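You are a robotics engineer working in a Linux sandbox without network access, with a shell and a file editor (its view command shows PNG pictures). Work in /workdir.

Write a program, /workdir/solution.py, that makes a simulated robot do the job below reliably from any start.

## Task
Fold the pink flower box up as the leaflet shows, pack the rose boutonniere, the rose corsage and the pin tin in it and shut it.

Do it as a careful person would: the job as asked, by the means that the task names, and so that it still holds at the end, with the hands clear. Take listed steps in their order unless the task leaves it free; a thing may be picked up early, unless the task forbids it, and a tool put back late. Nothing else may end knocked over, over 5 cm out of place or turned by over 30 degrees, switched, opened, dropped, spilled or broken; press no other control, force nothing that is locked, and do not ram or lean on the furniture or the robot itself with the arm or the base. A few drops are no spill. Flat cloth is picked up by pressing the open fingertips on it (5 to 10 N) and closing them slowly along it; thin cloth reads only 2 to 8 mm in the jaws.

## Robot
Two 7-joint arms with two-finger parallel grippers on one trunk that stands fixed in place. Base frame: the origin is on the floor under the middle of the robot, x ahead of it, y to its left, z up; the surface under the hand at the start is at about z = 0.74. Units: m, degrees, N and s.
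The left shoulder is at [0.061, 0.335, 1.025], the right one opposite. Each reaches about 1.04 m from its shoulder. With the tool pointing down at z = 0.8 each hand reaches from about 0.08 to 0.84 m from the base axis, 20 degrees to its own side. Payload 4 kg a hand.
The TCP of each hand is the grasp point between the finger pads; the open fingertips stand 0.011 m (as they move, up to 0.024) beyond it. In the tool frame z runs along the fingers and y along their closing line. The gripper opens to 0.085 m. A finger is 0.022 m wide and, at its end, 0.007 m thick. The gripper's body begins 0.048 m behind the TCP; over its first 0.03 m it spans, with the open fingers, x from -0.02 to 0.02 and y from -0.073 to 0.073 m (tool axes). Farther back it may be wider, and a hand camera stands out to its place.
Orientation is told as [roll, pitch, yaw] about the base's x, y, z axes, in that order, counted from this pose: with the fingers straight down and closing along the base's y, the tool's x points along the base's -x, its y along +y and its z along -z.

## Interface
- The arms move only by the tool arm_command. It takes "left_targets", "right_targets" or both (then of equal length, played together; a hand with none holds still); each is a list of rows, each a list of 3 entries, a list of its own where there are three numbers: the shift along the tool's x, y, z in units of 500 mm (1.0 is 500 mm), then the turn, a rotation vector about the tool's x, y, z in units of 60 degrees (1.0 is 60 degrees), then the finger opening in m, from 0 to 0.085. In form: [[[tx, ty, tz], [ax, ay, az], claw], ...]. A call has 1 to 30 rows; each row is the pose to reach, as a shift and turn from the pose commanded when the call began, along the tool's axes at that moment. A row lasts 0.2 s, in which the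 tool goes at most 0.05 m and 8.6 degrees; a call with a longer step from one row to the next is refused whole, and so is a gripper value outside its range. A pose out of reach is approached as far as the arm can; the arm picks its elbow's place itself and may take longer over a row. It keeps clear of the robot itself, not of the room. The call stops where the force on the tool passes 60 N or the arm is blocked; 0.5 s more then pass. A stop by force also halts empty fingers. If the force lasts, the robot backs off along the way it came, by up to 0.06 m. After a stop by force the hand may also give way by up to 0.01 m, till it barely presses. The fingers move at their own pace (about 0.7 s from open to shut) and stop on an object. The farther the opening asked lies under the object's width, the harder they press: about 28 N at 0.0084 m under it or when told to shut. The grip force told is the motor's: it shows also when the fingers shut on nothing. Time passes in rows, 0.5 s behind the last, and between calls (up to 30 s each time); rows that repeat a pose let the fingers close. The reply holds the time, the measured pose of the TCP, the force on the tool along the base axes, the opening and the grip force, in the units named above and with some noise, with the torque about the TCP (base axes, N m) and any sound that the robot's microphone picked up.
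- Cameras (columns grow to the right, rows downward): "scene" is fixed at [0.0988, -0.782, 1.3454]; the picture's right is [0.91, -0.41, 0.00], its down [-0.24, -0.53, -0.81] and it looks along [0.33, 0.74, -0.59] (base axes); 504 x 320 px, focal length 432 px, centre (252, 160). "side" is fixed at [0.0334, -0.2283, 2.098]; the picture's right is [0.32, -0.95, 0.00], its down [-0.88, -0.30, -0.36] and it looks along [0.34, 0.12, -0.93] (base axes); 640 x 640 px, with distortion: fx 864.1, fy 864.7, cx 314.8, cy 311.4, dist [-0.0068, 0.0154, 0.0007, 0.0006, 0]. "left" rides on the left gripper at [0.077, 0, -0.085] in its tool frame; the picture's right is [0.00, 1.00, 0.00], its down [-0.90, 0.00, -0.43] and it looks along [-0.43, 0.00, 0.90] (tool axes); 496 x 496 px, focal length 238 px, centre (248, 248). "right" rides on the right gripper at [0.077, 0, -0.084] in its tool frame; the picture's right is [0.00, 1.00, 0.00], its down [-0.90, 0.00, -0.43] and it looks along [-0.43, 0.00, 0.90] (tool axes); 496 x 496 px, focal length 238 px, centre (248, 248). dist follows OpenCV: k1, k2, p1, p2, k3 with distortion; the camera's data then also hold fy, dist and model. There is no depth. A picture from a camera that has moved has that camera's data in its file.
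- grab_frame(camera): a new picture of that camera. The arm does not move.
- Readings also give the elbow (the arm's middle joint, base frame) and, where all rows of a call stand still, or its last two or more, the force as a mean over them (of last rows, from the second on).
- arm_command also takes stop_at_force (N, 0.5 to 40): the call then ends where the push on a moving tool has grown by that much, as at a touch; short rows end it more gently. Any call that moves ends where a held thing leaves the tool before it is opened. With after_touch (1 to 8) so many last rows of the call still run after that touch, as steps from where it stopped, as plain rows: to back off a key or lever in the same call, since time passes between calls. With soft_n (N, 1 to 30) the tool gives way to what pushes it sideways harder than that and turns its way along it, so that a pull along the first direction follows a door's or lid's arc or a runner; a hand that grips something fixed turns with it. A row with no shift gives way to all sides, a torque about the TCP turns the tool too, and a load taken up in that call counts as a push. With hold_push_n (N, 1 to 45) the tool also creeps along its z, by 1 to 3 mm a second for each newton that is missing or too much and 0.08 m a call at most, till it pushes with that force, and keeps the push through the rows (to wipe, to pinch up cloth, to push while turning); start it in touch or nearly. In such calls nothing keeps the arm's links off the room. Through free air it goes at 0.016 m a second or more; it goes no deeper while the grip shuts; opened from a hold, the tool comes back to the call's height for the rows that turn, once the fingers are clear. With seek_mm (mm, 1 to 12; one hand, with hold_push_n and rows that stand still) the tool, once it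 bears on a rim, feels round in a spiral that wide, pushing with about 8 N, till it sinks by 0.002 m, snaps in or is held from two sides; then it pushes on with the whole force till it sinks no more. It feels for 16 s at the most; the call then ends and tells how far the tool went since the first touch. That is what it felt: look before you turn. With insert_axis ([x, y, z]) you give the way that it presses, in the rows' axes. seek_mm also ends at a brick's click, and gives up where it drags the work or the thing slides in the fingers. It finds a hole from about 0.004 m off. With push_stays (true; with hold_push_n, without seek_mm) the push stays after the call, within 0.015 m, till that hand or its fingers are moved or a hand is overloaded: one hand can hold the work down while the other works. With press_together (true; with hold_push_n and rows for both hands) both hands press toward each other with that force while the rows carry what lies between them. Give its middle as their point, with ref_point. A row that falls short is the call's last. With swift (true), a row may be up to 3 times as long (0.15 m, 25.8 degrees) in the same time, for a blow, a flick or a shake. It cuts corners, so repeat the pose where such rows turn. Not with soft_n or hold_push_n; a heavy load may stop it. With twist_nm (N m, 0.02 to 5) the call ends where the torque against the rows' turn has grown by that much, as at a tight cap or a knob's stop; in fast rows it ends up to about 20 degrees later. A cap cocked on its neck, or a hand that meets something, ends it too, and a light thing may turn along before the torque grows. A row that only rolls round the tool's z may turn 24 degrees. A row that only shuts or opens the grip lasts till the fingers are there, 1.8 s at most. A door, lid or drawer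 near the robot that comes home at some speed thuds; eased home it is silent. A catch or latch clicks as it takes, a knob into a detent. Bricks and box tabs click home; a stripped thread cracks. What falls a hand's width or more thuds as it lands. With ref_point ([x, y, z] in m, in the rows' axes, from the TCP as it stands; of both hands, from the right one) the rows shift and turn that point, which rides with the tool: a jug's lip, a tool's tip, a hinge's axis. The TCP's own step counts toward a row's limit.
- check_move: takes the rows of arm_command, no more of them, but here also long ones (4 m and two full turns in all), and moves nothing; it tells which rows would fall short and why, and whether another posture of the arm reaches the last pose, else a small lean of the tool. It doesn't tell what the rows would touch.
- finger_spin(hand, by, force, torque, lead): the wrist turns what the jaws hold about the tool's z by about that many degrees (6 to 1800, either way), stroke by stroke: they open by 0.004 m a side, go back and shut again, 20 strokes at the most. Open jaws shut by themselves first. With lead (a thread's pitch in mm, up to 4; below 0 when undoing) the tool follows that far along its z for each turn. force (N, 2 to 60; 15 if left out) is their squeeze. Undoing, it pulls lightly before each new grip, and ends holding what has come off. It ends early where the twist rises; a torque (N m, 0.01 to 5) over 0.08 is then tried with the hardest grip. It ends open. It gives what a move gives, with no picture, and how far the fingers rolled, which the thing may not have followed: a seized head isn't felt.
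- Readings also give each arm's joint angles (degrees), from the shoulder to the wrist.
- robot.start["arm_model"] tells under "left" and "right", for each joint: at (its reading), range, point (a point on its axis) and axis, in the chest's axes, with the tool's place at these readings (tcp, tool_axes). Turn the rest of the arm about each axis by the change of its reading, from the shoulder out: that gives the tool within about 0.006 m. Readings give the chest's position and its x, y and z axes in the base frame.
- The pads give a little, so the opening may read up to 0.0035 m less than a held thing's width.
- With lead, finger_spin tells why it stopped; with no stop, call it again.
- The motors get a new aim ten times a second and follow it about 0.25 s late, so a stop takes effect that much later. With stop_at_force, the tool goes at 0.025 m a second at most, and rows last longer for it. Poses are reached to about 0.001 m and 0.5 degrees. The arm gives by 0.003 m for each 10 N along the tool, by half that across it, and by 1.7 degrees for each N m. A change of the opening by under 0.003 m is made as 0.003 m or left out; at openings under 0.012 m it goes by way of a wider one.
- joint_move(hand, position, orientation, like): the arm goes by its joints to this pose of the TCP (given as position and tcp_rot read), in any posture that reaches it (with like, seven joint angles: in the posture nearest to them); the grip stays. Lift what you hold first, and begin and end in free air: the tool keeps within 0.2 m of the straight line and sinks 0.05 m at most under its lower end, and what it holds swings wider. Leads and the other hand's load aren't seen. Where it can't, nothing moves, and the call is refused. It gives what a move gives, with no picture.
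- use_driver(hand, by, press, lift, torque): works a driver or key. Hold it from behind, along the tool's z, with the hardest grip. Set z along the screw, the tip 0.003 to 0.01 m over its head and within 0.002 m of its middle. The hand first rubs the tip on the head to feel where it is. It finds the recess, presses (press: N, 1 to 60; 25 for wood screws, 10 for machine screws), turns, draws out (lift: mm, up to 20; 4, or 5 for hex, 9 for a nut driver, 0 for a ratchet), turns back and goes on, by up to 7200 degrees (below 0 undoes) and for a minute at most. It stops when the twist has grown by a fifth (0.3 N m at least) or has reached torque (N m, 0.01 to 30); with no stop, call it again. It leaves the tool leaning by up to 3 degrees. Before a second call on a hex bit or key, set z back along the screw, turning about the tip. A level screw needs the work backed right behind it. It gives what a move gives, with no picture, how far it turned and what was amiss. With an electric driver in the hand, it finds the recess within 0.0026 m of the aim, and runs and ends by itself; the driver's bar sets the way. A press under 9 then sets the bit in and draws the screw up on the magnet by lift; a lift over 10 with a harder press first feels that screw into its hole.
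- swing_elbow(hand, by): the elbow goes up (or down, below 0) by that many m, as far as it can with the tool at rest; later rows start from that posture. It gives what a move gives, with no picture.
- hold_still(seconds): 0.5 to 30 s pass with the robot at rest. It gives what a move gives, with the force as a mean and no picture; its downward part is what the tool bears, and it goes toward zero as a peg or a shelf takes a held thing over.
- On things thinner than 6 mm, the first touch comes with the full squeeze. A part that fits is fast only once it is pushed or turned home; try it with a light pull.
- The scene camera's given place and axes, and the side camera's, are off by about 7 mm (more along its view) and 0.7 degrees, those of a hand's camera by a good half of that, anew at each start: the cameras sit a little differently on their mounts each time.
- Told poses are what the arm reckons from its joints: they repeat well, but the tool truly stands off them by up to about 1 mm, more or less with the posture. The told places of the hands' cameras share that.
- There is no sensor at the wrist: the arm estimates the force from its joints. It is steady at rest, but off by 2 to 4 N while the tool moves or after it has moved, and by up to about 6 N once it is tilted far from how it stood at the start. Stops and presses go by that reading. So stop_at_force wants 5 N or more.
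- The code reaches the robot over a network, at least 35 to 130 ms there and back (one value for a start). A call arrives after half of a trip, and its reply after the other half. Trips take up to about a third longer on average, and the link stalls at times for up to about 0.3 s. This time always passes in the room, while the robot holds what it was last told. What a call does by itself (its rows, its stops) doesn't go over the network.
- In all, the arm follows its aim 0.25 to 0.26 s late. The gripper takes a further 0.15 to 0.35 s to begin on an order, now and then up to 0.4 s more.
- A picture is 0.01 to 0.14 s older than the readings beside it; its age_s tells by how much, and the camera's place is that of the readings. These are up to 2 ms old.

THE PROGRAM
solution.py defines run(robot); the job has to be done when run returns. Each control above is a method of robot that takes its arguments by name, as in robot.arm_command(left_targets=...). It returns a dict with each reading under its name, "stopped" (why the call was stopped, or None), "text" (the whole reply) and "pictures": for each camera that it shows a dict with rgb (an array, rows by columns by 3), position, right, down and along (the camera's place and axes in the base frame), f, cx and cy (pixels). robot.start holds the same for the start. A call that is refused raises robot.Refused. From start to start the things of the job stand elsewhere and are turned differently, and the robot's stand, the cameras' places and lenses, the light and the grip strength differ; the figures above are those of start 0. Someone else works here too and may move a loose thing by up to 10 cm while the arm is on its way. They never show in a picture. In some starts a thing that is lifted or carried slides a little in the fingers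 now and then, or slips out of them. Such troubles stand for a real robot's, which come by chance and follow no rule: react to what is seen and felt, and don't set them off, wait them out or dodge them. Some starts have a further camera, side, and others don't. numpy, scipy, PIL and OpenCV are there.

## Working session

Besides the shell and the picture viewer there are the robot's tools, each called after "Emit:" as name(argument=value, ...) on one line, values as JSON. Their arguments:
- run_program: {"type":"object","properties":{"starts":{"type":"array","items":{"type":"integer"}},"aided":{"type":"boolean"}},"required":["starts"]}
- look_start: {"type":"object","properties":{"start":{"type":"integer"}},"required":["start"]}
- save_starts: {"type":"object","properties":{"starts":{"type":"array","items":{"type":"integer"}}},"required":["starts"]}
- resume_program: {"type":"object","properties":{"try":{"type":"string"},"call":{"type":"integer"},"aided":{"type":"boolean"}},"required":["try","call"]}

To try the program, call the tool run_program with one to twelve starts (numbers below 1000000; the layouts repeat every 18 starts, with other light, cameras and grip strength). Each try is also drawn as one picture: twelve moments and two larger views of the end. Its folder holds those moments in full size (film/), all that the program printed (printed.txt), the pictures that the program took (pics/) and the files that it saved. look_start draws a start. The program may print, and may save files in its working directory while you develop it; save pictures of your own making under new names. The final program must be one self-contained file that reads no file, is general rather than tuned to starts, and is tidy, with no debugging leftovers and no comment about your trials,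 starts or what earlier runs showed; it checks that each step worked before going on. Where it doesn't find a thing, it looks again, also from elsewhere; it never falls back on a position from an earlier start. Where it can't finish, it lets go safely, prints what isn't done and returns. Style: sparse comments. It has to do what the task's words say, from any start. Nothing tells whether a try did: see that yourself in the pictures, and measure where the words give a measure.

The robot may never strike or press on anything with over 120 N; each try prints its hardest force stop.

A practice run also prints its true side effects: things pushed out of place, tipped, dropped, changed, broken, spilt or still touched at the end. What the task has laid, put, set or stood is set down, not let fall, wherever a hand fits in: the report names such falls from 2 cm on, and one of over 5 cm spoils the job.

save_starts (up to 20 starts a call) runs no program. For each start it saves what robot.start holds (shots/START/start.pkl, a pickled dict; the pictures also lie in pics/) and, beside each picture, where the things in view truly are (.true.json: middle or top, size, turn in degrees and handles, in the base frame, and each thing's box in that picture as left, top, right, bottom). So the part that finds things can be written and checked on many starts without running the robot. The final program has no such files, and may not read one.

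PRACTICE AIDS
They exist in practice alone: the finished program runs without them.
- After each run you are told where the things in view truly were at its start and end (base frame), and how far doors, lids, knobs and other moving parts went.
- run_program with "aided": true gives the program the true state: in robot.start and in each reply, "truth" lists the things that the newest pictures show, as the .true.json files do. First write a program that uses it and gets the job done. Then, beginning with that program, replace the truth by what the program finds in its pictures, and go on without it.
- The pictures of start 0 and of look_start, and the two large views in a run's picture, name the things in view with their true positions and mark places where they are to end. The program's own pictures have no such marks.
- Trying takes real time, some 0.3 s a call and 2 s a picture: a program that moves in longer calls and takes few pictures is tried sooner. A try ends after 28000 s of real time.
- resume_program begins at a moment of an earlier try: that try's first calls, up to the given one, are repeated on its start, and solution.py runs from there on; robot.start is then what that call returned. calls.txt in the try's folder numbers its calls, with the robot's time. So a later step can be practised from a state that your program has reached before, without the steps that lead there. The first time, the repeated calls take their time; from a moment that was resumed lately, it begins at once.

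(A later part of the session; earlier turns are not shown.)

```bash
cd /workdir && cat src/20_see.py
```

```text
def mirrored(points):
    return points + [(-x, y) for x, y in points[::-1]]


def blank_panels():
    """Name: (parent, direction from its crease, the crease's distance from the middle, outline), as the blank lies flat."""
    panels = {
        "base": (None, (0, 1), 0, mirrored([(HALF_X, -HALF_Y), (HALF_X, HALF_Y)])),
        "front": ("base", (0, -1), HALF_Y, mirrored([(86, -139.5), (86, -HALF_Y)])),
        "top": ("front", (0, -1), 139.5, mirrored([(83, -146.2), (83, -139.5)])),
        "inner": ("top", (0, -1), 146.2, mirrored([(80.8, -201.3), (83.3, -146.2)])),
        "back": ("base", (0, 1), HALF_Y, mirrored([(86, HALF_Y), (86, LID_Y)])),
        "lid": ("back", (0, 1), LID_Y, mirrored([(WING_X, LID_Y), (WING_X, FLAP_Y)])),
        "flap": ("lid", (0, 1), FLAP_Y, mirrored([(78, FLAP_Y), (66, FLAP_Y + FLAP)]))}
    wing = [(WING_X, 145), (92, 147), (101, 153), (110, 163), (120.5, 178), (132.1, 199), (132.1, 266), (WING_X, 286)]
    for s in (-1, 1):
        edge = s * 144.4
        panels["tab", s] = ("inner", (0, -1), 201, [(30 * s, -201), (65 * s, -201), (65 * s, -204), (30 * s, -204)])
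        panels["side", s] = ("base", (s, 0), HALF_X, [(s * HALF_X, -EAR_Y), (edge, -EAR_Y), (edge, EAR_Y), (s * HALF_X, EAR_Y)])
        panels["wing", s] = ("lid", (s, 0), WING_X, [(s * x, y) for x, y in wing])
        for e in (-1, 1):
            ear = [(89.5, EAR_Y), (142.5, EAR_Y), (142.5, 117), (132, 138), (89.5, 138)]
            panels["ear", s, e] = (("side", s), (0, e), EAR_Y, [(s * x, e * y) for x, y in ear])
    return panels


PANELS = blank_panels()


def slabs(angles):
    """The corners of every panel, in the box's frame, with the creases folded by these angles."""
    placed, corners = {None: (np.eye(3), np.zeros(3))}, {}
    for name, (parent, out, crease, outline) in PANELS.items():
        R, t = placed[parent]
        if angles.get(name):
            pivot = np.array([out[0] * crease, out[1] * crease, CARD / 2])
            S = rot([out[1], -out[0], 0], angles[name])
            R, t = R @ S, t + R @ (pivot - S @ pivot)
        placed[name] = R, t
        corners[name] = np.array([(x, y, z) for z in (0 if angles else 2, CARD) for x, y in outline]) @ R.T + t
    R, t = placed["back" if angles.get("tipped") else "base"]
    return {name: (points - t) @ R for name, points in corners.items()}


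class View:
    """A hand camera's picture. Its mount is the camera's error: a shift in mm and a turn in degrees, in its own axes."""

    def __init__(self, picture, hand, mounts):
        self.hand, self.mounts = hand, mounts
        self.position = np.array(picture["position"], float)
        self.axes = np.array([picture[k] for k in ("right", "down", "along")], float)
        self.focal = np.array([picture["f"], picture.get("fy", picture["f"])])
        self.centre = np.array([picture["cx"], picture["cy"]]) - 0.5
        self.rgb = cv2.GaussianBlur(np.asarray(picture["rgb"], np.float32), (0, 0), 0.7) + 4
        r, g, b = self.rgb.transpose(2, 0, 1)
        self.red = r - g
        self.hue = np.log(r * b / g ** 2)
        self.leaf = self.hue < -0.65
        self.green = (self.hue < -0.17) & ~self.leaf & (r < g) & (g > 30)
        self.pink = (self.hue > 0.1) & (r > 1.1 * g) & (r > 50)
        self.clear = np.ones(r.shape, np.uint8)
        fingers = np.array([(0, 1), (0, 0.9), (0.33, 0.67), (0.41, 0.67), (0.425, 0.54), (0.575, 0.54), (0.59, 0.67), (0.67, 0.67), (1, 0.9), (1, 1)])
        cv2.fillPoly(self.clear, [np.int32(fingers * r.shape[::-1])], 0)

    def project(self, p):
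        mount = self.mounts[self.hand]
        c = ((p - self.position) @ self.axes.T - mount[:3] / 1000) @ Rot.from_rotvec(np.radians(mount[3:])).as_matrix()
        return self.centre + self.focal * c[..., :2] / np.maximum(c[..., 2:], 0.02)

    def onto_table(self, p):
        return self.position + (p - self.position) * (self.position[2] - TABLE) / np.maximum(self.position[2] - p[:, 2:], 0.03)

    def sample(self, layer, pixels, beyond=0.0):
        return cv2.remap(np.asarray(layer, np.float32), np.float32(pixels), None, cv2.INTER_LINEAR, borderValue=beyond)

    def silhouette(self, box, corners):
        mask = np.zeros(self.hue.shape, np.uint8)
        for points in corners:
            cv2.fillConvexPoly(mask, cv2.convexHull(np.int32(self.project(box.point(points)) * 16)), 1, shift=4)
        return mask

    def edges(self, box, angles, span):
        """Pairs places on the box's outline with where its pink meets the table's green; also counts the places in view."""
        corners = slabs(angles)
        rows, first = [], 0
        for points in corners.values():
            pixels = self.project(box.point(points))
            hull = cv2.convexHull(np.float32(pixels), returnPoints=False)[:, 0]
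            for i, j in zip(hull, np.roll(hull, -1)):
                d = pixels[j] - pixels[i]
                n = min(int(np.linalg.norm(d) / 4), 60)
                rows += [(first + i, first + j, (k + 0.5) / n, *unit([d[1], -d[0]])) for k in range(n)]
            first += len(points)
        rows = np.array(rows)
        ends, share, normal = rows[:, :2].astype(int), rows[:, 2:3], rows[:, 3:]
        at = self.project(box.point(between(corners, ends, share)))
        steps = np.arange(-span - 3, span + 3.1, 0.5)
        line = at[:, None] + normal[:, None] * steps[:, None]
        exposed = self.sample(self.silhouette(box, corners.values()), line, 1)[:, (steps > 2) & (steps < 6)].max(1) == 0
        exposed &= self.sample(self.clear, line).min(1) > 0.99
        red, pink, green = (self.sample(layer, line) for layer in (self.red, self.pink, self.green))
        fall = (red[:, 4:-8] - red[:, 8:-4]) * (pink[:, :-12] > 0.5) * (green[:, 12:] > 0.5)
        k = fall.argmax(1)
        part = red[np.arange(len(at))[:, None], k[:, None] + np.arange(13)]
        inside = np.clip((part - part[:, -1:]) / np.maximum(part[:, :1] - part[:, -1:], 1), 0, 1)
        seen = at + normal * (steps[k] + 0.5 * (inside.sum(1) - 0.5))[:, None]
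        keep = exposed & (fall.max(1) > 12)
        in_view = keep | exposed & ((pink + green)[:, [0, -1]].min(1) > 0.5)
        return ends[keep], share[keep], normal[keep], seen[keep], int(in_view.sum())

    def shows_out(self, box, angles, rival):
        """Of the pixels where card would stand out at the rival angles, how many show card, and how many there are."""
        folded = cv2.dilate(self.silhouette(box, slabs(angles).values()), np.ones((7, 7), np.uint8))
        region = (self.silhouette(box, slabs({**angles, **rival}).values()) > folded) & (self.clear > 0)
        return np.array([self.pink[region].sum(), region.sum()])


def between(corners, ends, share):
    points = np.vstack(list(corners.values()))
    return points[ends[:, 0]] * (1 - share) + points[ends[:, 1]] * share


def fit_box(views, box, angles, free=(), mounts=None):
    """Lays the box's outline on the pictures; frees its place, some creases and, if given, the cameras' mounts.

    Returns the place, the angles and the share of the outline that was found there."""
    def unpack(x):
        if mounts:
            mounts.update(zip(HANDS, x[-12:].reshape(2, 6)))
        return Frame([x[0] / 1000, x[1] / 1000, TABLE], x[2]), {**angles, **dict(zip(free, x[3:]))}

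    def misses(x):
        place, folds = unpack(x)
        corners = slabs(folds)
        return np.concatenate([((view.project(place.point(between(corners, ends, share))) - seen) * normal).sum(1)
                               for view, (ends, share, normal, seen, _) in zip(views, pairs)])

    x = np.r_[box.origin[:2] * 1000, box.heading, [angles[n] for n in free], np.zeros(12 if mounts else 0)]
    weight = np.r_[0.2, 0.2, 0.4, [0.25] * len(free), [0.3, 0.3, 0.15, 3, 3, 3] * 2 if mounts else []]
    start = x.copy()
    for span in (14, 7, 3, 3):
        pairs = [view.edges(*unpack(x), span) for view in views]
        x = least_squares(lambda x: np.r_[misses(x), (x - start) * weight], x, loss="cauchy", f_scale=span / 5, x_scale="jac", max_nfev=10).x
    found = (np.abs(misses(x)) < 2).sum() / max(60, sum(p[-1] for p in pairs))
    return (*unpack(x), found)


class Chart:
    """A grid on a level plane, onto which pictures are laid."""

    def __init__(self, low, high, cell, height=0.0):
        self.low, self.cell = np.array(low, float), cell
        x, y = np.meshgrid(*(np.arange(a, b, cell) for a, b in zip(low, high)))
        self.points = np.dstack([x, y, np.full(x.shape, TABLE + height)])

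    def lay(self, view, layer):
        return view.sample(layer, view.project(self.points))

    def index(self, p):
        return (np.asarray(p)[..., :2] - self.low) / self.cell

    def cover(self, shapes):
        mask = np.zeros(self.points.shape[:2], np.uint8)
        for points in shapes:
            cv2.fillConvexPoly(mask, cv2.convexHull(np.int32(self.index(points) * 16)), 1, shift=4)
        return mask


def search_box(views, near, angles, headings):
    """The box's rough place, by matching its shape all over the table, at these headings."""
    chart, stamp = Chart((-0.3, -1.1), (1.3, 1.1), 0.008), Chart((-0.36, -0.36), (0.361, 0.361), 0.008)
    votes = [chart.lay(v, v.clear * (v.pink * 1.0 - v.green)) for v in views]
    corners, best = slabs(angles).values(), (-np.inf, None)
    for heading in headings:
        box, scores = Frame(near, heading), 0
        for view, vote in zip(views, votes):
            shape = stamp.cover(view.onto_table(box.point(points)) - box.origin for points in corners)
            scores = scores + cv2.matchTemplate(vote, np.float32(shape), cv2.TM_CCORR)
        _, score, _, (column, row) = cv2.minMaxLoc(scores)
        if score > best[0]:
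            best = score, Frame(chart.points[row, column] + (0.36, 0.36, 0), heading)
    return best[1]


def spot_items(view, box, angles, item):
    """The places and directions (toward the head) of what looks like this item."""
    centre = view.position[:2]
    chart = Chart(centre - 0.5, centre + 0.5, 0.0015, item.seen_at / 1000)
    grown = cv2.dilate(view.silhouette(box, slabs(angles).values()), np.ones((9, 9), np.uint8))
    level = np.median(view.rgb[view.green][:, 0]) if view.green.any() else 255
    pale = (np.abs(view.hue) < 0.17) & (view.rgb[..., 0] > 1.2 * level)
    mask = np.uint8(chart.lay(view, (view.pink if item.pink else pale) & (view.clear > grown)) > 0.5)
    ground = chart.lay(view, view.green | view.leaf) > 0.5
    whole = chart.lay(view, view.clear) > 0.99
    found = []
    for contour in cv2.findContours(cv2.morphologyEx(mask, cv2.MORPH_CLOSE, np.ones((3, 3))), cv2.RETR_EXTERNAL, cv2.CHAIN_APPROX_NONE)[0]:
        if not item.area[0] < cv2.contourArea(contour) * 1.5 ** 2 < item.area[1]:
            continue
        blob = cv2.drawContours(np.zeros_like(mask), [contour], 0, 1, -1)
        inner, outer = (cv2.dilate(blob, np.ones((n, n))) for n in (5, 11))
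        points = chart.points[blob > 0][:, :2]
        middle = points.mean(0)
        spread, axes = np.linalg.eigh(np.cov((points - middle).T * 1000))
        if ground[outer > inner].mean() < 0.45 or not whole[inner > 0].all() or not item.spread[0] < spread[0] ** 0.5 < item.spread[1]:
            continue
        axis = axes[:, 1]
        along = (points - middle) @ axis
        if (along ** 3).sum() > 0:
            axis, along = -axis, -along
        if item.from_tail:
            stem = points[along < along.min() + 0.03]
            middle = stem.mean(0) + axis * (item.from_tail / 1000 - 0.015)
        found.append((np.array([*middle, TABLE]), np.array([*axis, 0])))
    return found
```

```bash
cd /workdir && cat src/25_plan.py src/30_bench.py
```

```text
class Ground:
    """Where the table is bare, the blank's own place included."""

    def __init__(self, views, box):
        self.chart = Chart((-0.1, -1.0), (1.3, 1.0), 0.004)
        x = self.chart.points[..., 0]
        votes = 0
        for view in views:
            steepness = (view.position[2] - TABLE) / np.linalg.norm(self.chart.points - view.position, axis=2)
            votes = votes + self.chart.lay(view, view.clear * (view.green - 0.7)) * steepness ** 10
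        bare = np.uint8(votes > 0)
        blank = cv2.dilate(self.chart.cover(box.point(points) for points in slabs({}).values()), np.ones((5, 5)))
        self.edge = np.percentile(x[cv2.morphologyEx(bare, cv2.MORPH_OPEN, np.ones((7, 7))) > 0], 0.3)
        free = cv2.morphologyEx(bare | blank | (x < self.edge + 0.02), cv2.MORPH_CLOSE, np.ones((3, 3)))
        self.distance = cv2.distanceTransform(free, cv2.DIST_L2, 5) * 4

    def room(self, points):
        """The distance to the nearest thing, in mm."""
        index = np.clip(np.int32(self.chart.index(points) + 0.5), 0, np.array(self.distance.shape[::-1]) - 1)
        return self.distance[index[..., 1], index[..., 0]]


OUTLINE = np.array([(*np.add(np.multiply(a, 1 - k), np.multiply(b, k)), 0) for *_, corners in PANELS.values()
                    for a, b in zip(corners, corners[1:] + corners[:1]) for k in (0, 0.25, 0.5, 0.75)])
# Where fingers go down beside the blank: X, Y and the room that they need.
LANDINGS = np.array([(0, -222, 30), (0, 362, 30), (-160, 0, 30), (-160, -50, 30), (160, 0, 50), (160, -50, 50),
                     (-150, 230, 40), (150, 235, 50)])
# The nearest and farthest places that the hand from the front and the hand from the lid have to reach.
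REACHED = np.array([[(-160, -45, 0), (-125, -135, 0), (160, 0, 0), (0, 170, 0)],
                    [(-125, 135, 0), (0, 400, 0), (150, 215, 0), (60, 20, 0)]])


def plan_slide(ground, box, shoulders):
    """The places through which to slide the blank so that the hands have room and reach all round it; none if it lies well."""
    side = np.sign(box.heading)

    def cost(origins, heading):
        def at(points):
            return origins[:, None] + Frame((0, 0, 0), heading).point(points)

        cramped = np.hstack([16 - ground.room(at(OUTLINE)), LANDINGS[:, 2] - ground.room(at(LANDINGS * (1, 1, 0)))])
        spans = np.hstack([np.linalg.norm((at(points) - s)[..., :2], axis=2) for points, s in zip(REACHED, shoulders)])
        strained = np.maximum(FOLDED - spans, spans - STRETCHED) + 0.015
        x, y, _ = origins.T
        faults = [cramped.max(1), 500 * strained.max(1), 1000 * (ground.edge + 0.105 - x)]
        return np.maximum(faults, 0).sum(0) + ((x - 0.45) / 0.05) ** 2 + ((side * y + 0.06) / 0.05) ** 2 + ((side * heading - 90) / 8) ** 2

    origins = Chart((0.34, -0.2), (0.63, 0.2), 0.01).points.reshape(-1, 3)
    goals = [(c, origin, heading) for heading in side * np.arange(78, 103, 6) for c, origin in zip(cost(origins, heading), origins)]
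    limit = cost(box.origin[None], box.heading)[0] - 2.5
    needed = min(12, ground.room(box.point(OUTLINE)).min() - 1)
    for c, origin, heading in sorted(goals, key=lambda goal: goal[0])[:400]:
        goal = Frame(origin, heading)
        n = math.ceil(np.linalg.norm(origin - box.origin) / 0.008 + abs(wrap(heading - box.heading)) / 1.5) + 2
        if c > limit or n < 6:
            break
        for early, late in ((1, 1), (2, 1), (1, 2)):
            way = [box.toward(goal, min(1, k * early), min(1, k * late)) for k in np.linspace(0, 1, n)[1:]]
            if all(ground.room(place.point(OUTLINE)).min() >= needed for place in way):
                return way
    return []


# Places high over the table to look from: x, y to either side, and the tilt outward.
LOOKOUTS = ((0.42, 0.36, 20), (0.42, 0.30, -5), (0.46, 0.52, 10), (0.46, 0.17, 10))
HIGH = TABLE + 0.38


class Bench:
    """Both hands and their cameras at the box. One hand comes from the box's front, the other from its lid."""

    def __init__(self, robot):
        self.arms = Arms(robot)
        self.mounts = {h: np.zeros(6) for h in HANDS}
        self.bias = {h: np.zeros(3) for h in HANDS}
        self.box = self.ground = self.holding = self.coming = None
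        self.angles = {}
        self.headward = True

    @property
    def front(self):
        return "right" if self.box.heading > 0 else "left"

    @property
    def back(self):
        return other(self.front)

    def end(self, hand):
        return -1 if hand == self.front else 1

    def finger(self, hand, tip, lean=0.0, box=None):
        """Shut jaws, across the box, leaning toward the hand's own end as nearly by this much as the arm allows."""
        e, chain, poses = self.end(hand), self.arms.chain[hand], []
        for a in [lean] + sorted(range(-8, 40), key=lambda a: abs(a - lean)):
            corner = UP * 11 * (abs(sin(a)) - sin(lean))
            poses.append((box or self.box).pose(tip + corner, [0, -e * sin(a), -cos(a)], [0, e * cos(a), -sin(a)]))
            if not chain.strain(*poses[-1][:2]):
                break
        return min(poses, key=lambda pose: abs(chain.strain(*pose[:2])))

    def lead(self, hand, y, z, lean):
        """The same on the box's middle line, placed by the fingertips' leading edge."""
        return self.finger(hand, np.array([0, y + 11 * self.end(hand) * cos(lean), z - 11 * sin(lean)]), lean)

    def lengthwise(self, y, z, lean=0.0, gap=0.0):
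        """The front hand with its jaws closing along the box, placed by the leading finger's outer corner."""
        u = np.array([0, cos(lean), sin(lean)])
        return self.box.pose(np.array([0, y, z]) - u * (gap / 2 + FINGER), [0, sin(lean), -cos(lean)], AHEAD, gap / 1000)

    def astride(self, y, z, lean, gap):
        """The same, placed by the trailing finger's inner corner."""
        return self.lengthwise(y + (gap + FINGER) * cos(lean), z + (gap + FINGER) * sin(lean), lean, gap)

    def tip(self, hand, commanded=False):
        p, R = self.arms.cmd[hand] if commanded else self.arms.pose(hand)
        return self.box.local(p + R[:, 2] * tip_length(self.arms.claw[hand]))

    def force(self, hand):
        return self.box.M.T @ (self.arms.force(hand) - self.bias[hand])

    def tare(self, hand):
        self.bias[hand] = self.arms.force(hand)

    def nudge(self, hand, by, step=0.004):
        self.arms.shift(hand, self.box.M @ np.asarray(by, float) / 1000, step, rest=2)

    def bear(self, hand, want):
        for _ in range(4):
            miss = self.force(hand) - want
            if np.abs(miss).max() < 2.5:
                break
            self.nudge(hand, np.clip(miss * [0.7, 0.7, 0.5], -8, 8))

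    def rise(self, hand, z):
        height = self.tip(hand, True)[2]
        if height < z:
            self.arms.lift(hand, self.arms.cmd[hand][0][2] + (z - height) / 1000)

    def land(self, hand, pose_at):
        """Brings the fingertips down beside the card, till they just touch the table or, beyond its edge, a little lower."""
        self.arms.move({hand: [pose_at(200), pose_at(40)]})
        self.arms.move({hand: [pose_at(4)]}, rest=2, stop_at_force=9)
        self.tare(hand)
        self.nudge(hand, (0, 0, -4.5))
        for _ in range(4):
            if self.force(hand)[2] > (2 if self.tip(hand)[2] < 0 else 5):
                break
            self.nudge(hand, (0, 0, -1))

    def push_edge(self, hand, inward, newtons, farthest):
        """Pushes on till the card pushes back this hard; tells whether it did within so many mm."""
        start = self.tip(hand)
        for _ in range(12):
            miss = newtons + self.force(hand) @ inward
            if miss < 1.5:
                return True
            if (self.tip(hand) - start) @ inward > farthest:
                break
            self.nudge(hand, inward * min(0.6 * miss, 7.0))
        return False

    def ready(self, hand):
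        """Lifts a hand off the box, to where its camera looks along it."""
        if self.holding and self.holding[0] == hand:
            self.holding = None
        self.rise(hand, 90)
        self.rise(hand, 200)
        p, R, _ = self.finger(hand, (0, -130, 200) if hand == self.front else (0, 300, 230), 20)
        self.arms.travel(hand, p, R)
        if self.arms.claw[hand] and hand != self.arms.carrier:
            self.arms.grip(hand, 0)

    def hands_off(self):
        if self.holding:
            self.ready(self.holding[0])

    def hold(self, hand, y, want):
        """Presses the card down on its middle line with this force."""
        if self.holding != (hand, y):
            self.hands_off()
            self.ready(other(hand))
            self.arms.travel(hand, *self.finger(hand, (0, y, 200), 20)[:2])
            self.arms.move({hand: [self.finger(hand, (0, y, 90), 20)]}, rest=1)
            self.locate(*HANDS)
            self.arms.move({hand: [self.finger(hand, (0, y, 70), 20), self.finger(hand, (0, y, 12), 20)]}, rest=2, stop_at_force=9)
            self.tare(hand)
            self.nudge(hand, (0, 0, -9))
            self.holding = hand, y
            self.bear(hand, want)
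            self.locate(other(hand))
            if np.linalg.norm(self.tip(hand)[:2] - (0, y)) > 10:
                raise Trouble("the box has moved")
        self.bear(hand, want)

    def withdraw(self):
        """Backs both hands off along their fingers and lifts them well over the box."""
        self.holding = None
        for hand in HANDS:
            p, R = self.arms.cmd[hand]
            if p[2] < TABLE + 0.24:
                self.arms.move({hand: [(self.arms.chain[hand].within(p - 0.07 * R[:, 2], R), R, self.arms.claw[hand])]})
                self.arms.lift(hand, max(TABLE + 0.26, self.arms.cmd[hand][0][2]))

    def look(self, hand):
        return View(self.arms.robot.grab_frame(camera=hand)["pictures"][hand], hand, self.mounts)

    def survey(self, lookout, go=None):
        x, y, tilt = lookout
        A = self.arms
        for hand in sorted(HANDS, key=lambda h: A.cmd[h][0][1] * A.chain[h].side):
            (go or A.travel)(hand, np.array([x, y * A.chain[hand].side, HIGH]), aim([sin(tilt), 0, -cos(tilt)], AHEAD))
            if A.claw[hand] and hand != self.arms.carrier:
                A.grip(hand, 0)
        return [self.look(hand) for hand in HANDS]

    def fit(self, views, box, angles):
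        locked = angles.get("front") == 90
        loose = [name for name in angles if name in ("back", "lid", "flap") or name[0] == "wing"
                 or not locked and (name in ("front", "inner") or name[0] == "side")]
        return fit_box(views, box, angles, loose)

    def locate(self, *hands):
        views = [self.look(hand) for hand in hands]
        box, angles, found = self.fit(views, self.box, self.angles)
        if found < 0.6:
            raise Trouble("the box isn't seen where it should be")
        self.box, self.angles = box, angles
        return views

    def confirm(self, hand, folded, slack):
        """Looks whether the creases have stayed at these angles rather than the slack ones."""
        angles = {**self.angles, **folded}
        self.rise(hand, 90)
        self.rise(hand, 200)
        counts = self.look(hand).shows_out(self.box, angles, slack)
        self.ready(hand)
        card, seen = counts + self.look(hand).shows_out(self.box, angles, slack)
        if card >= 0.4 * seen:
            raise Trouble("the card hasn't stayed as it was folded")
        self.angles = angles

    def find_box(self):
        """Looks for the box all over the table, as it was last seen or as the work in hand would leave it."""
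        near, headings = (self.box.origin, self.box.heading + np.arange(-36, 37, 6)) if self.box else ((0.5, 0, TABLE), range(0, 360, 6))
        for lookout in LOOKOUTS:
            views = self.survey(lookout)
            states = [self.angles] + ([{**self.angles, **self.coming}] if self.coming else [])
            box, angles, found = max((self.fit(views, search_box(views, near, a, headings), a) for a in states), key=lambda fit: fit[2])
            if found > 0.5:
                self.box, self.angles = box, angles
                return views
        raise Trouble("the box isn't to be seen")
```

```bash
cd /workdir && cat src/40_fold.py
```

```text
class Job(Bench):
    def steps(self):
        steps = [("finding the blank", self.find_blank), ("laying the blank within reach", self.lay_blank)]
        steps += [("folding a side up", partial(self.fold_side, s)) for s in (-1, 1)]
        steps += [("folding an ear in", partial(self.fold_ear, s, e)) for e in (-1, 1) for s in (1, -1)]
        steps += [("raising the front wall", self.raise_front), ("locking the front wall", self.lock_front)]
        steps += [("creasing the back wall", self.tip_tray)]
        steps += [("folding a lid wing", partial(self.fold_wing, s)) for s in (-1, 1)]
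        steps += [("folding the lid flap", self.fold_flap), ("standing the box on its floor", self.lower_tray)]
        steps += [("packing the " + item.name, partial(self.pack, item)) for item in ITEMS]
        return steps + [("shutting the lid", self.shut)]

    def attempt(self, name, step):
        self.coming = None
        for again in range(4):
            try:
                if again:
                    self.withdraw()
                    if self.ground:
                        self.find_box()
                step()
                return True
            except (Trouble, self.arms.robot.Refused) as trouble:
                print("Trouble in %s: %s" % (name, trouble))
        return False

    def find_blank(self):
        """Finds the blank, and from its outline how the hands' cameras sit on their mounts."""
        A = self.arms
        self.box = None
        for hand in HANDS:
            A.lift(hand, HIGH)
        views = self.survey(LOOKOUTS[1], A.swing) + self.find_box()
        x, y, _ = self.box.point((0, 70, 0))
        for hand in HANDS:
            home, side = A.cmd[hand], A.chain[hand].side
            A.travel(hand, np.array([min(x, 0.58) - 0.04, side * max(side * y, -0.05), TABLE + 0.24]), aim([sin(10), 0, -cos(10)], AHEAD))
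            views.append(self.look(hand))
            A.travel(hand, *home)
        for hand in HANDS:
            self.ready(hand)
        views += [self.look(hand) for hand in HANDS]
        self.box, _, found = fit_box(views, self.box, {}, mounts=self.mounts)
        if found < 0.9:
            raise Trouble("the pictures of the blank don't agree")
        self.ground = Ground(views, self.box)

    def lay_blank(self):
        """Slides the blank, caught between fingertips in two of its notches, to where the hands can work on it."""
        A, F, B = self.arms, self.front, self.back

        def notch(hand, box, z):
            return self.finger(F, (93, -152, z), box=box) if hand == F else box.pose((-119, 148, z), -UP, AHEAD)

        def cage(box, z):
            return {hand: [notch(hand, box, z)] for hand in HANDS}

        def drawn(hand, way):
            """The fingertips rest on the table, but for where they pass onto it over its edge."""
            x = np.array([notch(hand, box, 0)[0][0] for box in way]) - self.ground.edge
            climbs = (x > -0.03) & (x < 0) & (np.gradient(x) > 0)
            return [notch(hand, box, 0.7 if climb else -2) for box, climb in zip(way, climbs)]

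        def plan():
            return plan_slide(self.ground, self.box, [A.chain[F].shoulder, A.chain[B].shoulder])

        for _ in range(3):
            if not plan():
                return
            for hand in HANDS:
                p, R, _ = notch(hand, self.box, 200)
                A.travel(hand, A.chain[hand].within(p, R), R)
            A.move(cage(self.box, 90), rest=1)
            self.locate(F, B)
            way = [self.box] * 3 + plan()
            A.move(cage(self.box, 30))
            A.move(cage(self.box, 1), rest=1, stop_at_force=9)
            A.move({hand: drawn(hand, way) for hand in HANDS}, rest=1)
            self.box = way[-1]
            A.move(cage(self.box, 60))
            self.ready(F)
            self.ready(B)
            self.locate(F, B)

    def fold_panel(self, hand, name, width, lift_at, bend_at, angle):
        """Lifts a flat panel by friction on its edge, gets under it and bends it far enough for the crease to set."""
        A, e = self.arms, self.end(hand)
        out, hinge = np.array([*PANELS[name][1], 0.0]), PANELS[name][2]

        def at(d, z, place, lean=0.0):
            tip = out * (d + FINGER) + UP * z
            if out[0]:
                return self.finger(hand, tip + ALONG * place, lean)
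            return self.box.pose(tip, [0, -e * sin(lean), -cos(lean)], AHEAD)

        def bent(a, clear=0.0):
            r = 0.7 * width
            return at(hinge + 2 + r * cos(a) + 1.5 * sin(a) + clear, 1.5 + r * sin(a) - 1.5 * cos(a), bend_at, 20)

        self.land(hand, lambda z: at(hinge + width + 5, z, lift_at + e * max(0, z - 40) / 2))
        if self.tip(hand)[2] < -2.5 and self.push_edge(hand, -out, 6, 13) and self.tip(hand) @ out > hinge + width + FINGER:
            self.nudge(hand, -UP * (self.tip(hand)[2] + 0.5))  # that was the table's edge
        if self.push_edge(hand, -out, 14, 13):
            real, cmd = self.tip(hand), self.tip(hand, True)
            give, hinge = (real - cmd) @ out, real @ out - FINGER - width
            low = min(cmd[2], real[2]) - 11 * np.linalg.norm(A.cmd[hand][1][:2, 2])
            A.move({hand: [at(hinge + (width - give) * cos(a) + 1.5 * sin(a), low + (width - 0.7 * give) * sin(a), lift_at) for a in range(5, 56, 5)]})
            A.move({hand: [at(hinge + width - 5, 42, lift_at), at(hinge + width + 14, 30, bend_at, 20)]}, step=0.015)
        A.move({hand: [at(hinge + width + 10, 6, bend_at, 20)]}, step=0.015)
        A.move({hand: [at(hinge + 5 + width * cos(a), max(6, width * sin(a) - 17), bend_at, 20) for a in range(25, 86, 5)]})
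        A.move({hand: [bent(a) for a in np.linspace(95, angle, 6)]}, step=0.008, turn=4)
        A.robot.hold_still(seconds=7)
        A.move({hand: [bent((angle + 90) / 2), bent(90), bent(80, 22)]}, step=0.01)

    def fold_side(self, s):
        """Folds a side so far that it stands quite upright afterward; its ears bend outward meanwhile."""
        self.hold(self.back, 5, (-6 * s, 0, 30))
        self.fold_panel(self.front, ("side", s), WALL, 0, -45, 167)
        self.confirm(self.front, {("side", s): 92, ("ear", s, -1): -40, ("ear", s, 1): -40}, {("side", s): 30})

    def fold_ear(self, s, e):
        A, hand = self.arms, self.front if e < 0 else self.back
        self.hold(other(hand), -5 * e, (0, 0, 18))

        def at(a, r, face, out=0.0):
            x = HALF_X + 3 - r * sin(a) + (1.5 + out) * cos(a) + FINGER * face
            y = EAR_Y + r * cos(a) + (1.5 + out) * sin(a) + 11 * cos(20)
            return self.finger(hand, np.array([s * x, e * y, 27]), 20)

        way = [at(a, 40, 1) for a in range(0, 91, 10)] + [at(a, r, -1) for a, r in zip(np.linspace(100, 145, 6), np.linspace(30, 47, 6))]
        A.move({hand: [self.finger(hand, np.array([s * 143, e * 96, z]), 20) for z in (120, 27)]})
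        A.move({hand: way}, step=0.008)
        A.robot.hold_still(seconds=6)
        A.move({hand: [at(125, 49, -1), at(105, 50, -1), at(85, 50, -1, 12)]}, step=0.012)
        self.confirm(hand, {("ear", s, e): 83}, {("ear", s, e): -30})

    def raise_front(self):
        """Creases the front wall and its two inner panels by sweeping them over the box's floor."""
        A, F, at = self.arms, self.front, self.lengthwise
        self.hold(self.back, 35, (0, 4, 25))
        self.land(F, lambda z: at(-207, z))
        if self.push_edge(F, ALONG, 10, 13):
            real, cmd = self.tip(F), self.tip(F, True)
            reach = -HALF_Y - cmd[1] - FINGER
            A.move({F: [at(-HALF_Y - (reach - a / 4) * cos(a), min(cmd[2], real[2]) + reach * sin(a)) for a in (3, 6, 10, 15, 20, 24, 28)]}, rest=10)
            A.move({F: [at(-198, 36), at(-214, 25)]}, step=0.01)
        A.move({F: [at(-211, 2)]}, step=0.01, rest=2)
        self.tare(F)
        self.push_edge(F, ALONG, 6, 20)
        for point in (-192, 20), (-175, 44), (-153, 65, 10), (-126, 80, 25), (-97, 86, 35), (-68, 82, 25), (-49, 63, 10):
            A.move({F: [at(*point)]}, step=0.008, turn=4)
        A.robot.hold_still(seconds=5)
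        A.move({F: [at(-68, 85, 25), at(-105, 100, 35), at(-160, 100, 45)]}, step=0.015)
        self.confirm(F, {"front": 42, "top": 46, "inner": 15}, {"front": 10, "top": 10, "inner": 0})

    def lock_front(self):
        """Rolls the inner wall down over the ears with the open jaws and pinches its tabs into their slots."""
        A, F = self.arms, self.front
        self.hold(self.back, 35, (0, 4, 25))
        A.clicks = 0
        A.move({F: [self.lengthwise(-160, 180, 20), self.lengthwise(-170, 130, 45)]})
        try:
            for way in ([(-170, 50, 60, 40)], [(-150, 42, 60, 40), (-84, 45, 60, 40)], [(-84, 40, 48, 40), (-84, 36, 37, 40), (-84, 32, 28, 40), (-84, 27, 17, 40)],
                        [(-84, 20, 8, 36)], [(-84, 12, 0, 30)], [(-84, 10, 0, 21)], [(-84, 11, 0, 12)], [(-84, 12, 0, 0)]):
                A.move({F: [self.astride(*point) for point in way]}, step=0.008, turn=4, rest=3)
            for lean in (4, 8):
                if A.gap(F) > 0.012:
                    A.move({F: [self.astride(-87, 13, lean, 0), self.astride(-84, 12, 0, 0)]}, step=0.002, turn=2, rest=3)
            A.move({F: [self.astride(-84, 12, 0, 12), self.astride(-88, 12, 0, 30)]}, step=0.008, rest=3)
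        except Trouble:
            A.grip(F, 0.06)
            raise
        self.rise(F, 90)
        A.grip(F, 0)
        A.move({F: [self.finger(F, (0, -78, z)) for z in (90, 66)]}, rest=2)
        self.tare(F)
        self.nudge(F, (0, 0, -6))
        for newtons in (12, 22):
            if A.clicks < 2:
                self.bear(F, (0, 0, newtons))
        if A.clicks < 2 and not (self.force(F)[2] > 15 and self.tip(F)[2] < 63):
            raise Trouble("the tabs haven't gone home")
        square = dict.fromkeys(["front", ("side", -1), ("side", 1), ("ear", -1, -1), ("ear", 1, -1)], 90)
        self.confirm(F, {**square, "top": 80, "inner": 100}, {"front": 45, "top": 46, "inner": 35})

    def tip_tray(self):
        """Creases the back wall by tipping the tray over onto the lid; it stays tipped, and the lid lies flat."""
        if self.angles.get("tipped"):
            return
        A, F = self.arms, self.front
        self.coming = {"back": 38, "tipped": True}
        self.hold(self.back, 255, (0, 4, 28))
        A.move({F: [self.lead(F, -95, 90, 35), self.lead(F, -90, 50, 35)]}, rest=2)
        self.tare(F)
        if not self.push_edge(F, ALONG, 4, 30):
            raise Trouble("the front wall wasn't felt")
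        y, z = self.tip(F, True)[1] + 11 * cos(35) - HALF_Y, 48.5

        def arc(a, out=0):
            return self.lead(F, HALF_Y + (y - out) * cos(a) + z * sin(a), 1.5 - (y - out) * sin(a) + z * cos(a), max(0, 35 - a / 2))

        A.move({F: [arc(a) for a in np.arange(3, 91, 3)]})
        A.robot.hold_still(seconds=6)
        A.move({F: [arc(a) for a in range(85, 44, -5)] + [arc(42, 25)]})
        self.confirm(F, self.coming, {"back": 12})

    def fold_wing(self, s):
        hand = self.front if s < 0 else self.back
        e = self.end(hand)
        self.hold(other(hand), 232.5 - 22.5 * e, (-6 * s, 0, 30))
        self.fold_panel(hand, ("wing", s), WING, 232.5 - 17.5 * e, 232.5 + 22.5 * e, 147)
        self.confirm(hand, {("wing", s): 86}, {("wing", s): 30})

    def fold_flap(self):
        self.hold(self.front, 210, (0, -6, 30))
        self.fold_panel(self.back, "flap", FLAP, 0, 0, 116)
        self.confirm(self.back, {"flap": 64}, {"flap": 0})

    def lower_tray(self):
        """Takes the lid up by its flap, so that the tray comes down on its floor again."""
        if not self.angles["tipped"]:
            return
        A, B = self.arms, self.back
        self.coming = {"tipped": False}
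        self.hands_off()
        self.ready(B)
        self.locate(*HANDS)

        def flap(turn, gap, r=24):
            y, z, a = FLAP_Y - HALF_Y + r * cos(64), r * sin(64), 64 + turn
            return self.box.pose((0, HALF_Y + y * cos(turn) - z * sin(turn), 1.5 + y * sin(turn) + z * cos(turn)), [0, -cos(a), -sin(a)], AHEAD, gap)

        A.travel(B, *flap(0, 0, 130)[:2])
        A.grip(B, 0.03)
        A.move({B: [flap(0, 0.03)]}, step=0.015)
        try:
            A.grip(B, 0)
            A.move({B: [flap(turn, 0) for turn in np.linspace(2.5, 50, 20)]}, rest=1)
        finally:
            A.grip(B, 0.03)
        A.move({B: [flap(50, 0.03, 100)]})
        self.ready(B)
        box, angles, found = self.fit([self.look(hand) for hand in HANDS], self.box, {**self.angles, **self.coming})
        if found < 0.6:
            raise Trouble("the tray doesn't stand on its floor")
        self.box, self.angles = box, angles

    def find_item(self, item):
        for lookout in LOOKOUTS:
            spots = [spot for view in self.survey(lookout) for spot in spot_items(view, self.box, self.angles, item)]
            if spots:
                return min(spots, key=lambda spot: np.linalg.norm(spot[0] - self.box.origin))
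        raise Trouble("the %s isn't to be seen" % item.name)

    def grasp(self, hand, item, spot, axis):
        """The best pose for gripping an item, and whether the camera then stands over its head."""
        chain, options = self.arms.chain[hand], []
        outward = unit((spot - chain.shoulder) * (1, 1, 0))
        for turn in range(0, 360, 30 if item.round else 180):
            camera = rot(UP, turn) @ (outward if item.round else axis)
            for lean in sorted(range(-30, 31), key=abs):
                R = aim(outward * sin(lean) - UP * cos(lean), camera)
                p = spot + UP * (item.grip_at / 1000 + item.width / 2000 * abs(R[2, 1]) + 0.011 * abs(R[2, 0])) - R[:, 2] * tip_length(item.width / 1000)
                if not chain.strain(p, R) and not chain.strain(p + 0.11 * UP, R):
                    break
            cramped = max(0, 30 - self.ground.room(spot + 0.09 * camera))
            options.append((abs(chain.roll(p, R)) + 300 * abs(R[2, 1]) + 2 * cramped, p, R, turn == 0))
        return min(options, key=lambda option: option[0])[1:]

    def close_on(self, hand, width):
        """Shuts the jaws by small steps till they hold; jaws that come in fast crush a flower."""
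        for gap in np.arange(width + 6.6, max(4, width - 18), -3.2):
            self.arms.grip(hand, gap / 1000)
            print('     close', '%.1f %.1f %.1f' % (gap, self.arms.gap(hand) * 1000, self.arms.squeeze(hand)))
            if self.arms.squeeze(hand) > 3:
                return True
        return False

    def pick(self, item):
        A = self.arms
        spot, axis = self.find_item(item)
        hand = HANDS[int(spot[1] < 0)]
        A.grip(hand, item.approach / 1000)
        p, R, _ = self.grasp(hand, item, spot, axis)
        A.travel(hand, A.chain[hand].within(p + 0.22 * UP, R), R)
        for _ in range(5):
            A.travel(hand, p + 0.11 * UP, R)
            spots = spot_items(self.look(hand), self.box, self.angles, item)
            if not spots:
                break
            aimed, (spot, axis) = (p, R), min(spots, key=lambda new: np.linalg.norm(new[0] - spot))
            p, R, headward = self.grasp(hand, item, spot, axis)
            if np.linalg.norm(p - aimed[0]) < 0.012 and R[:, 0] @ aimed[1][:, 0] > cos(35):
                A.move({hand: [(p + 0.04 * UP, R, A.claw[hand])]})
                A.move({hand: [(p, R, A.claw[hand])]}, rest=1, stop_at_force=9)
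                if not self.close_on(hand, item.width):
                    A.grip(hand, item.approach / 1000)
                    raise Trouble("the %s isn't rightly in the jaws" % item.name)
                self.arms.carrier, self.headward = hand, headward
                return
        raise Trouble("the %s isn't where it was" % item.name)

    def carries(self, item):
        return self.arms.carrier and self.arms.squeeze(self.arms.carrier) > 0.5

    def pack(self, item):
        if not self.carries(item):
            self.arms.carrier = None
            self.pick(item)
        A, hand = self.arms, self.arms.carrier
        camera = -ALONG if self.headward or not item.from_tail else ALONG

        def over(z):
            return (*self.box.pose((*item.place, z), -UP, camera, item.width / 1000)[:2], A.claw[hand])

        height = 90 if self.tip(hand)[1] < 60 else 215
        self.rise(hand, 40)
        self.rise(hand, height)
        A.travel(hand, *over(height)[:2])
        A.move({hand: [over(110)]}, rest=1)
        self.locate(*HANDS)
        if not self.carries(item):
            raise Trouble("the %s has slipped out" % item.name)
        A.move({hand: [over(80), over(68)]})
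        A.move({hand: [over(CARD + item.grip_at + 0.5)]}, rest=1, touch=True, stop_at_force=7)
        if self.tip(hand)[2] > CARD + item.grip_at + 15:
            raise Trouble("the %s has met something on its way down" % item.name)
        A.grip(hand, (item.width + 10) / 1000)
        self.arms.carrier = None
        self.rise(hand, 120)
        self.look(hand)
        self.rise(hand, 215)

    def shut(self):
        """One hand folds the lid over while the other stops the box, tucks the flap in and presses the lid down."""
        A, F, B = self.arms, self.front, self.back
        self.coming = {"back": 55, "lid": 55}
        self.ready(F)
        self.ready(B)
        self.locate(F, B)

        def on_lid(wall, slope, r, lean, clear=0.0):
            y, z, off = HALF_Y + (LID_Y - HALF_Y) * cos(wall), 1.5 + (LID_Y - HALF_Y) * sin(wall), 1.5 + clear
            return self.lead(B, y + r * cos(slope) + off * sin(slope), z + r * sin(slope) - off * cos(slope), lean)

        A.move({B: [self.lead(B, 300, 200, 30), self.lead(B, 290, 125, 58), on_lid(39, 39, 120, 58, 14)]})
        A.move({F: [self.lead(F, *point) for point in ((-100, 130, 40), (-95, 48, 40), (-84, 48, 40))]}, step=0.02, rest=2)
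        A.move({B: [on_lid(*point) for point in ((55, 58, 110, 55), (68, 76, 60, 50), (80, 92, 38, 50), (88, 112, 36, 45), (89, 130, 36, 35),
                                                 (89, 140, 36, 25), (89, 150, 36, 18), (89, 160, 36, 12), (89, 164, 36, 10))]}, step=0.008, turn=4, rest=1)
        A.move({F: [self.lead(F, -112, 60, 35), self.lead(F, -112, 108, 20)]}, step=0.012)
        for y, z in (-87, 101), (-77, 92), (-66, 87), (-66, 76), (-70, 66):
            A.move({F: [self.lead(F, y, z, 20)]}, step=0.006, rest=1)
        A.move({F: [self.lead(F, y, z, 20) for y, z in ((-90, 70), (-90, 125), (-54, 125))]}, step=0.012)
        self.tare(F)
        A.move({F: [self.lead(F, -54, 69, 20)]}, step=0.006, rest=2)
        self.bear(F, (0, 0, 15))
        A.robot.hold_still(seconds=10)
        down = self.tip(F)[2] < 67
        self.rise(F, 130)
        self.rise(B, 130)
        self.ready(F)
        self.ready(B)
        box, angles, found = self.fit([self.look(F), self.look(B)], self.box, {**self.angles, "back": 88, "lid": 90, "flap": 90})
        if not down or found < 0.6 or angles["back"] + angles["lid"] < 170:
            raise Trouble("the lid hasn't stayed shut")

    def let_go(self):
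        A = self.arms
        try:
            if self.arms.carrier:
                p, R = A.cmd[self.arms.carrier]
                A.move({self.arms.carrier: [(np.array([p[0], p[1], TABLE + 0.026]), R, A.claw[self.arms.carrier])]}, touch=True, stop_at_force=7)
                A.grip(self.arms.carrier, min(OPEN, A.gap(self.arms.carrier) + 0.012))
            self.withdraw()
        except (Trouble, A.robot.Refused) as trouble:
            print("Trouble in letting go:", trouble)


def run(robot):
    job = Job(robot)
    steps = job.steps()
    for n, (name, step) in enumerate(steps):
        if not job.attempt(name, step):
            job.let_go()
            print("Not done: " + ", ".join(dict.fromkeys(name for name, _ in steps[n:])))
            return
    print("The box is folded, packed and shut.")
```

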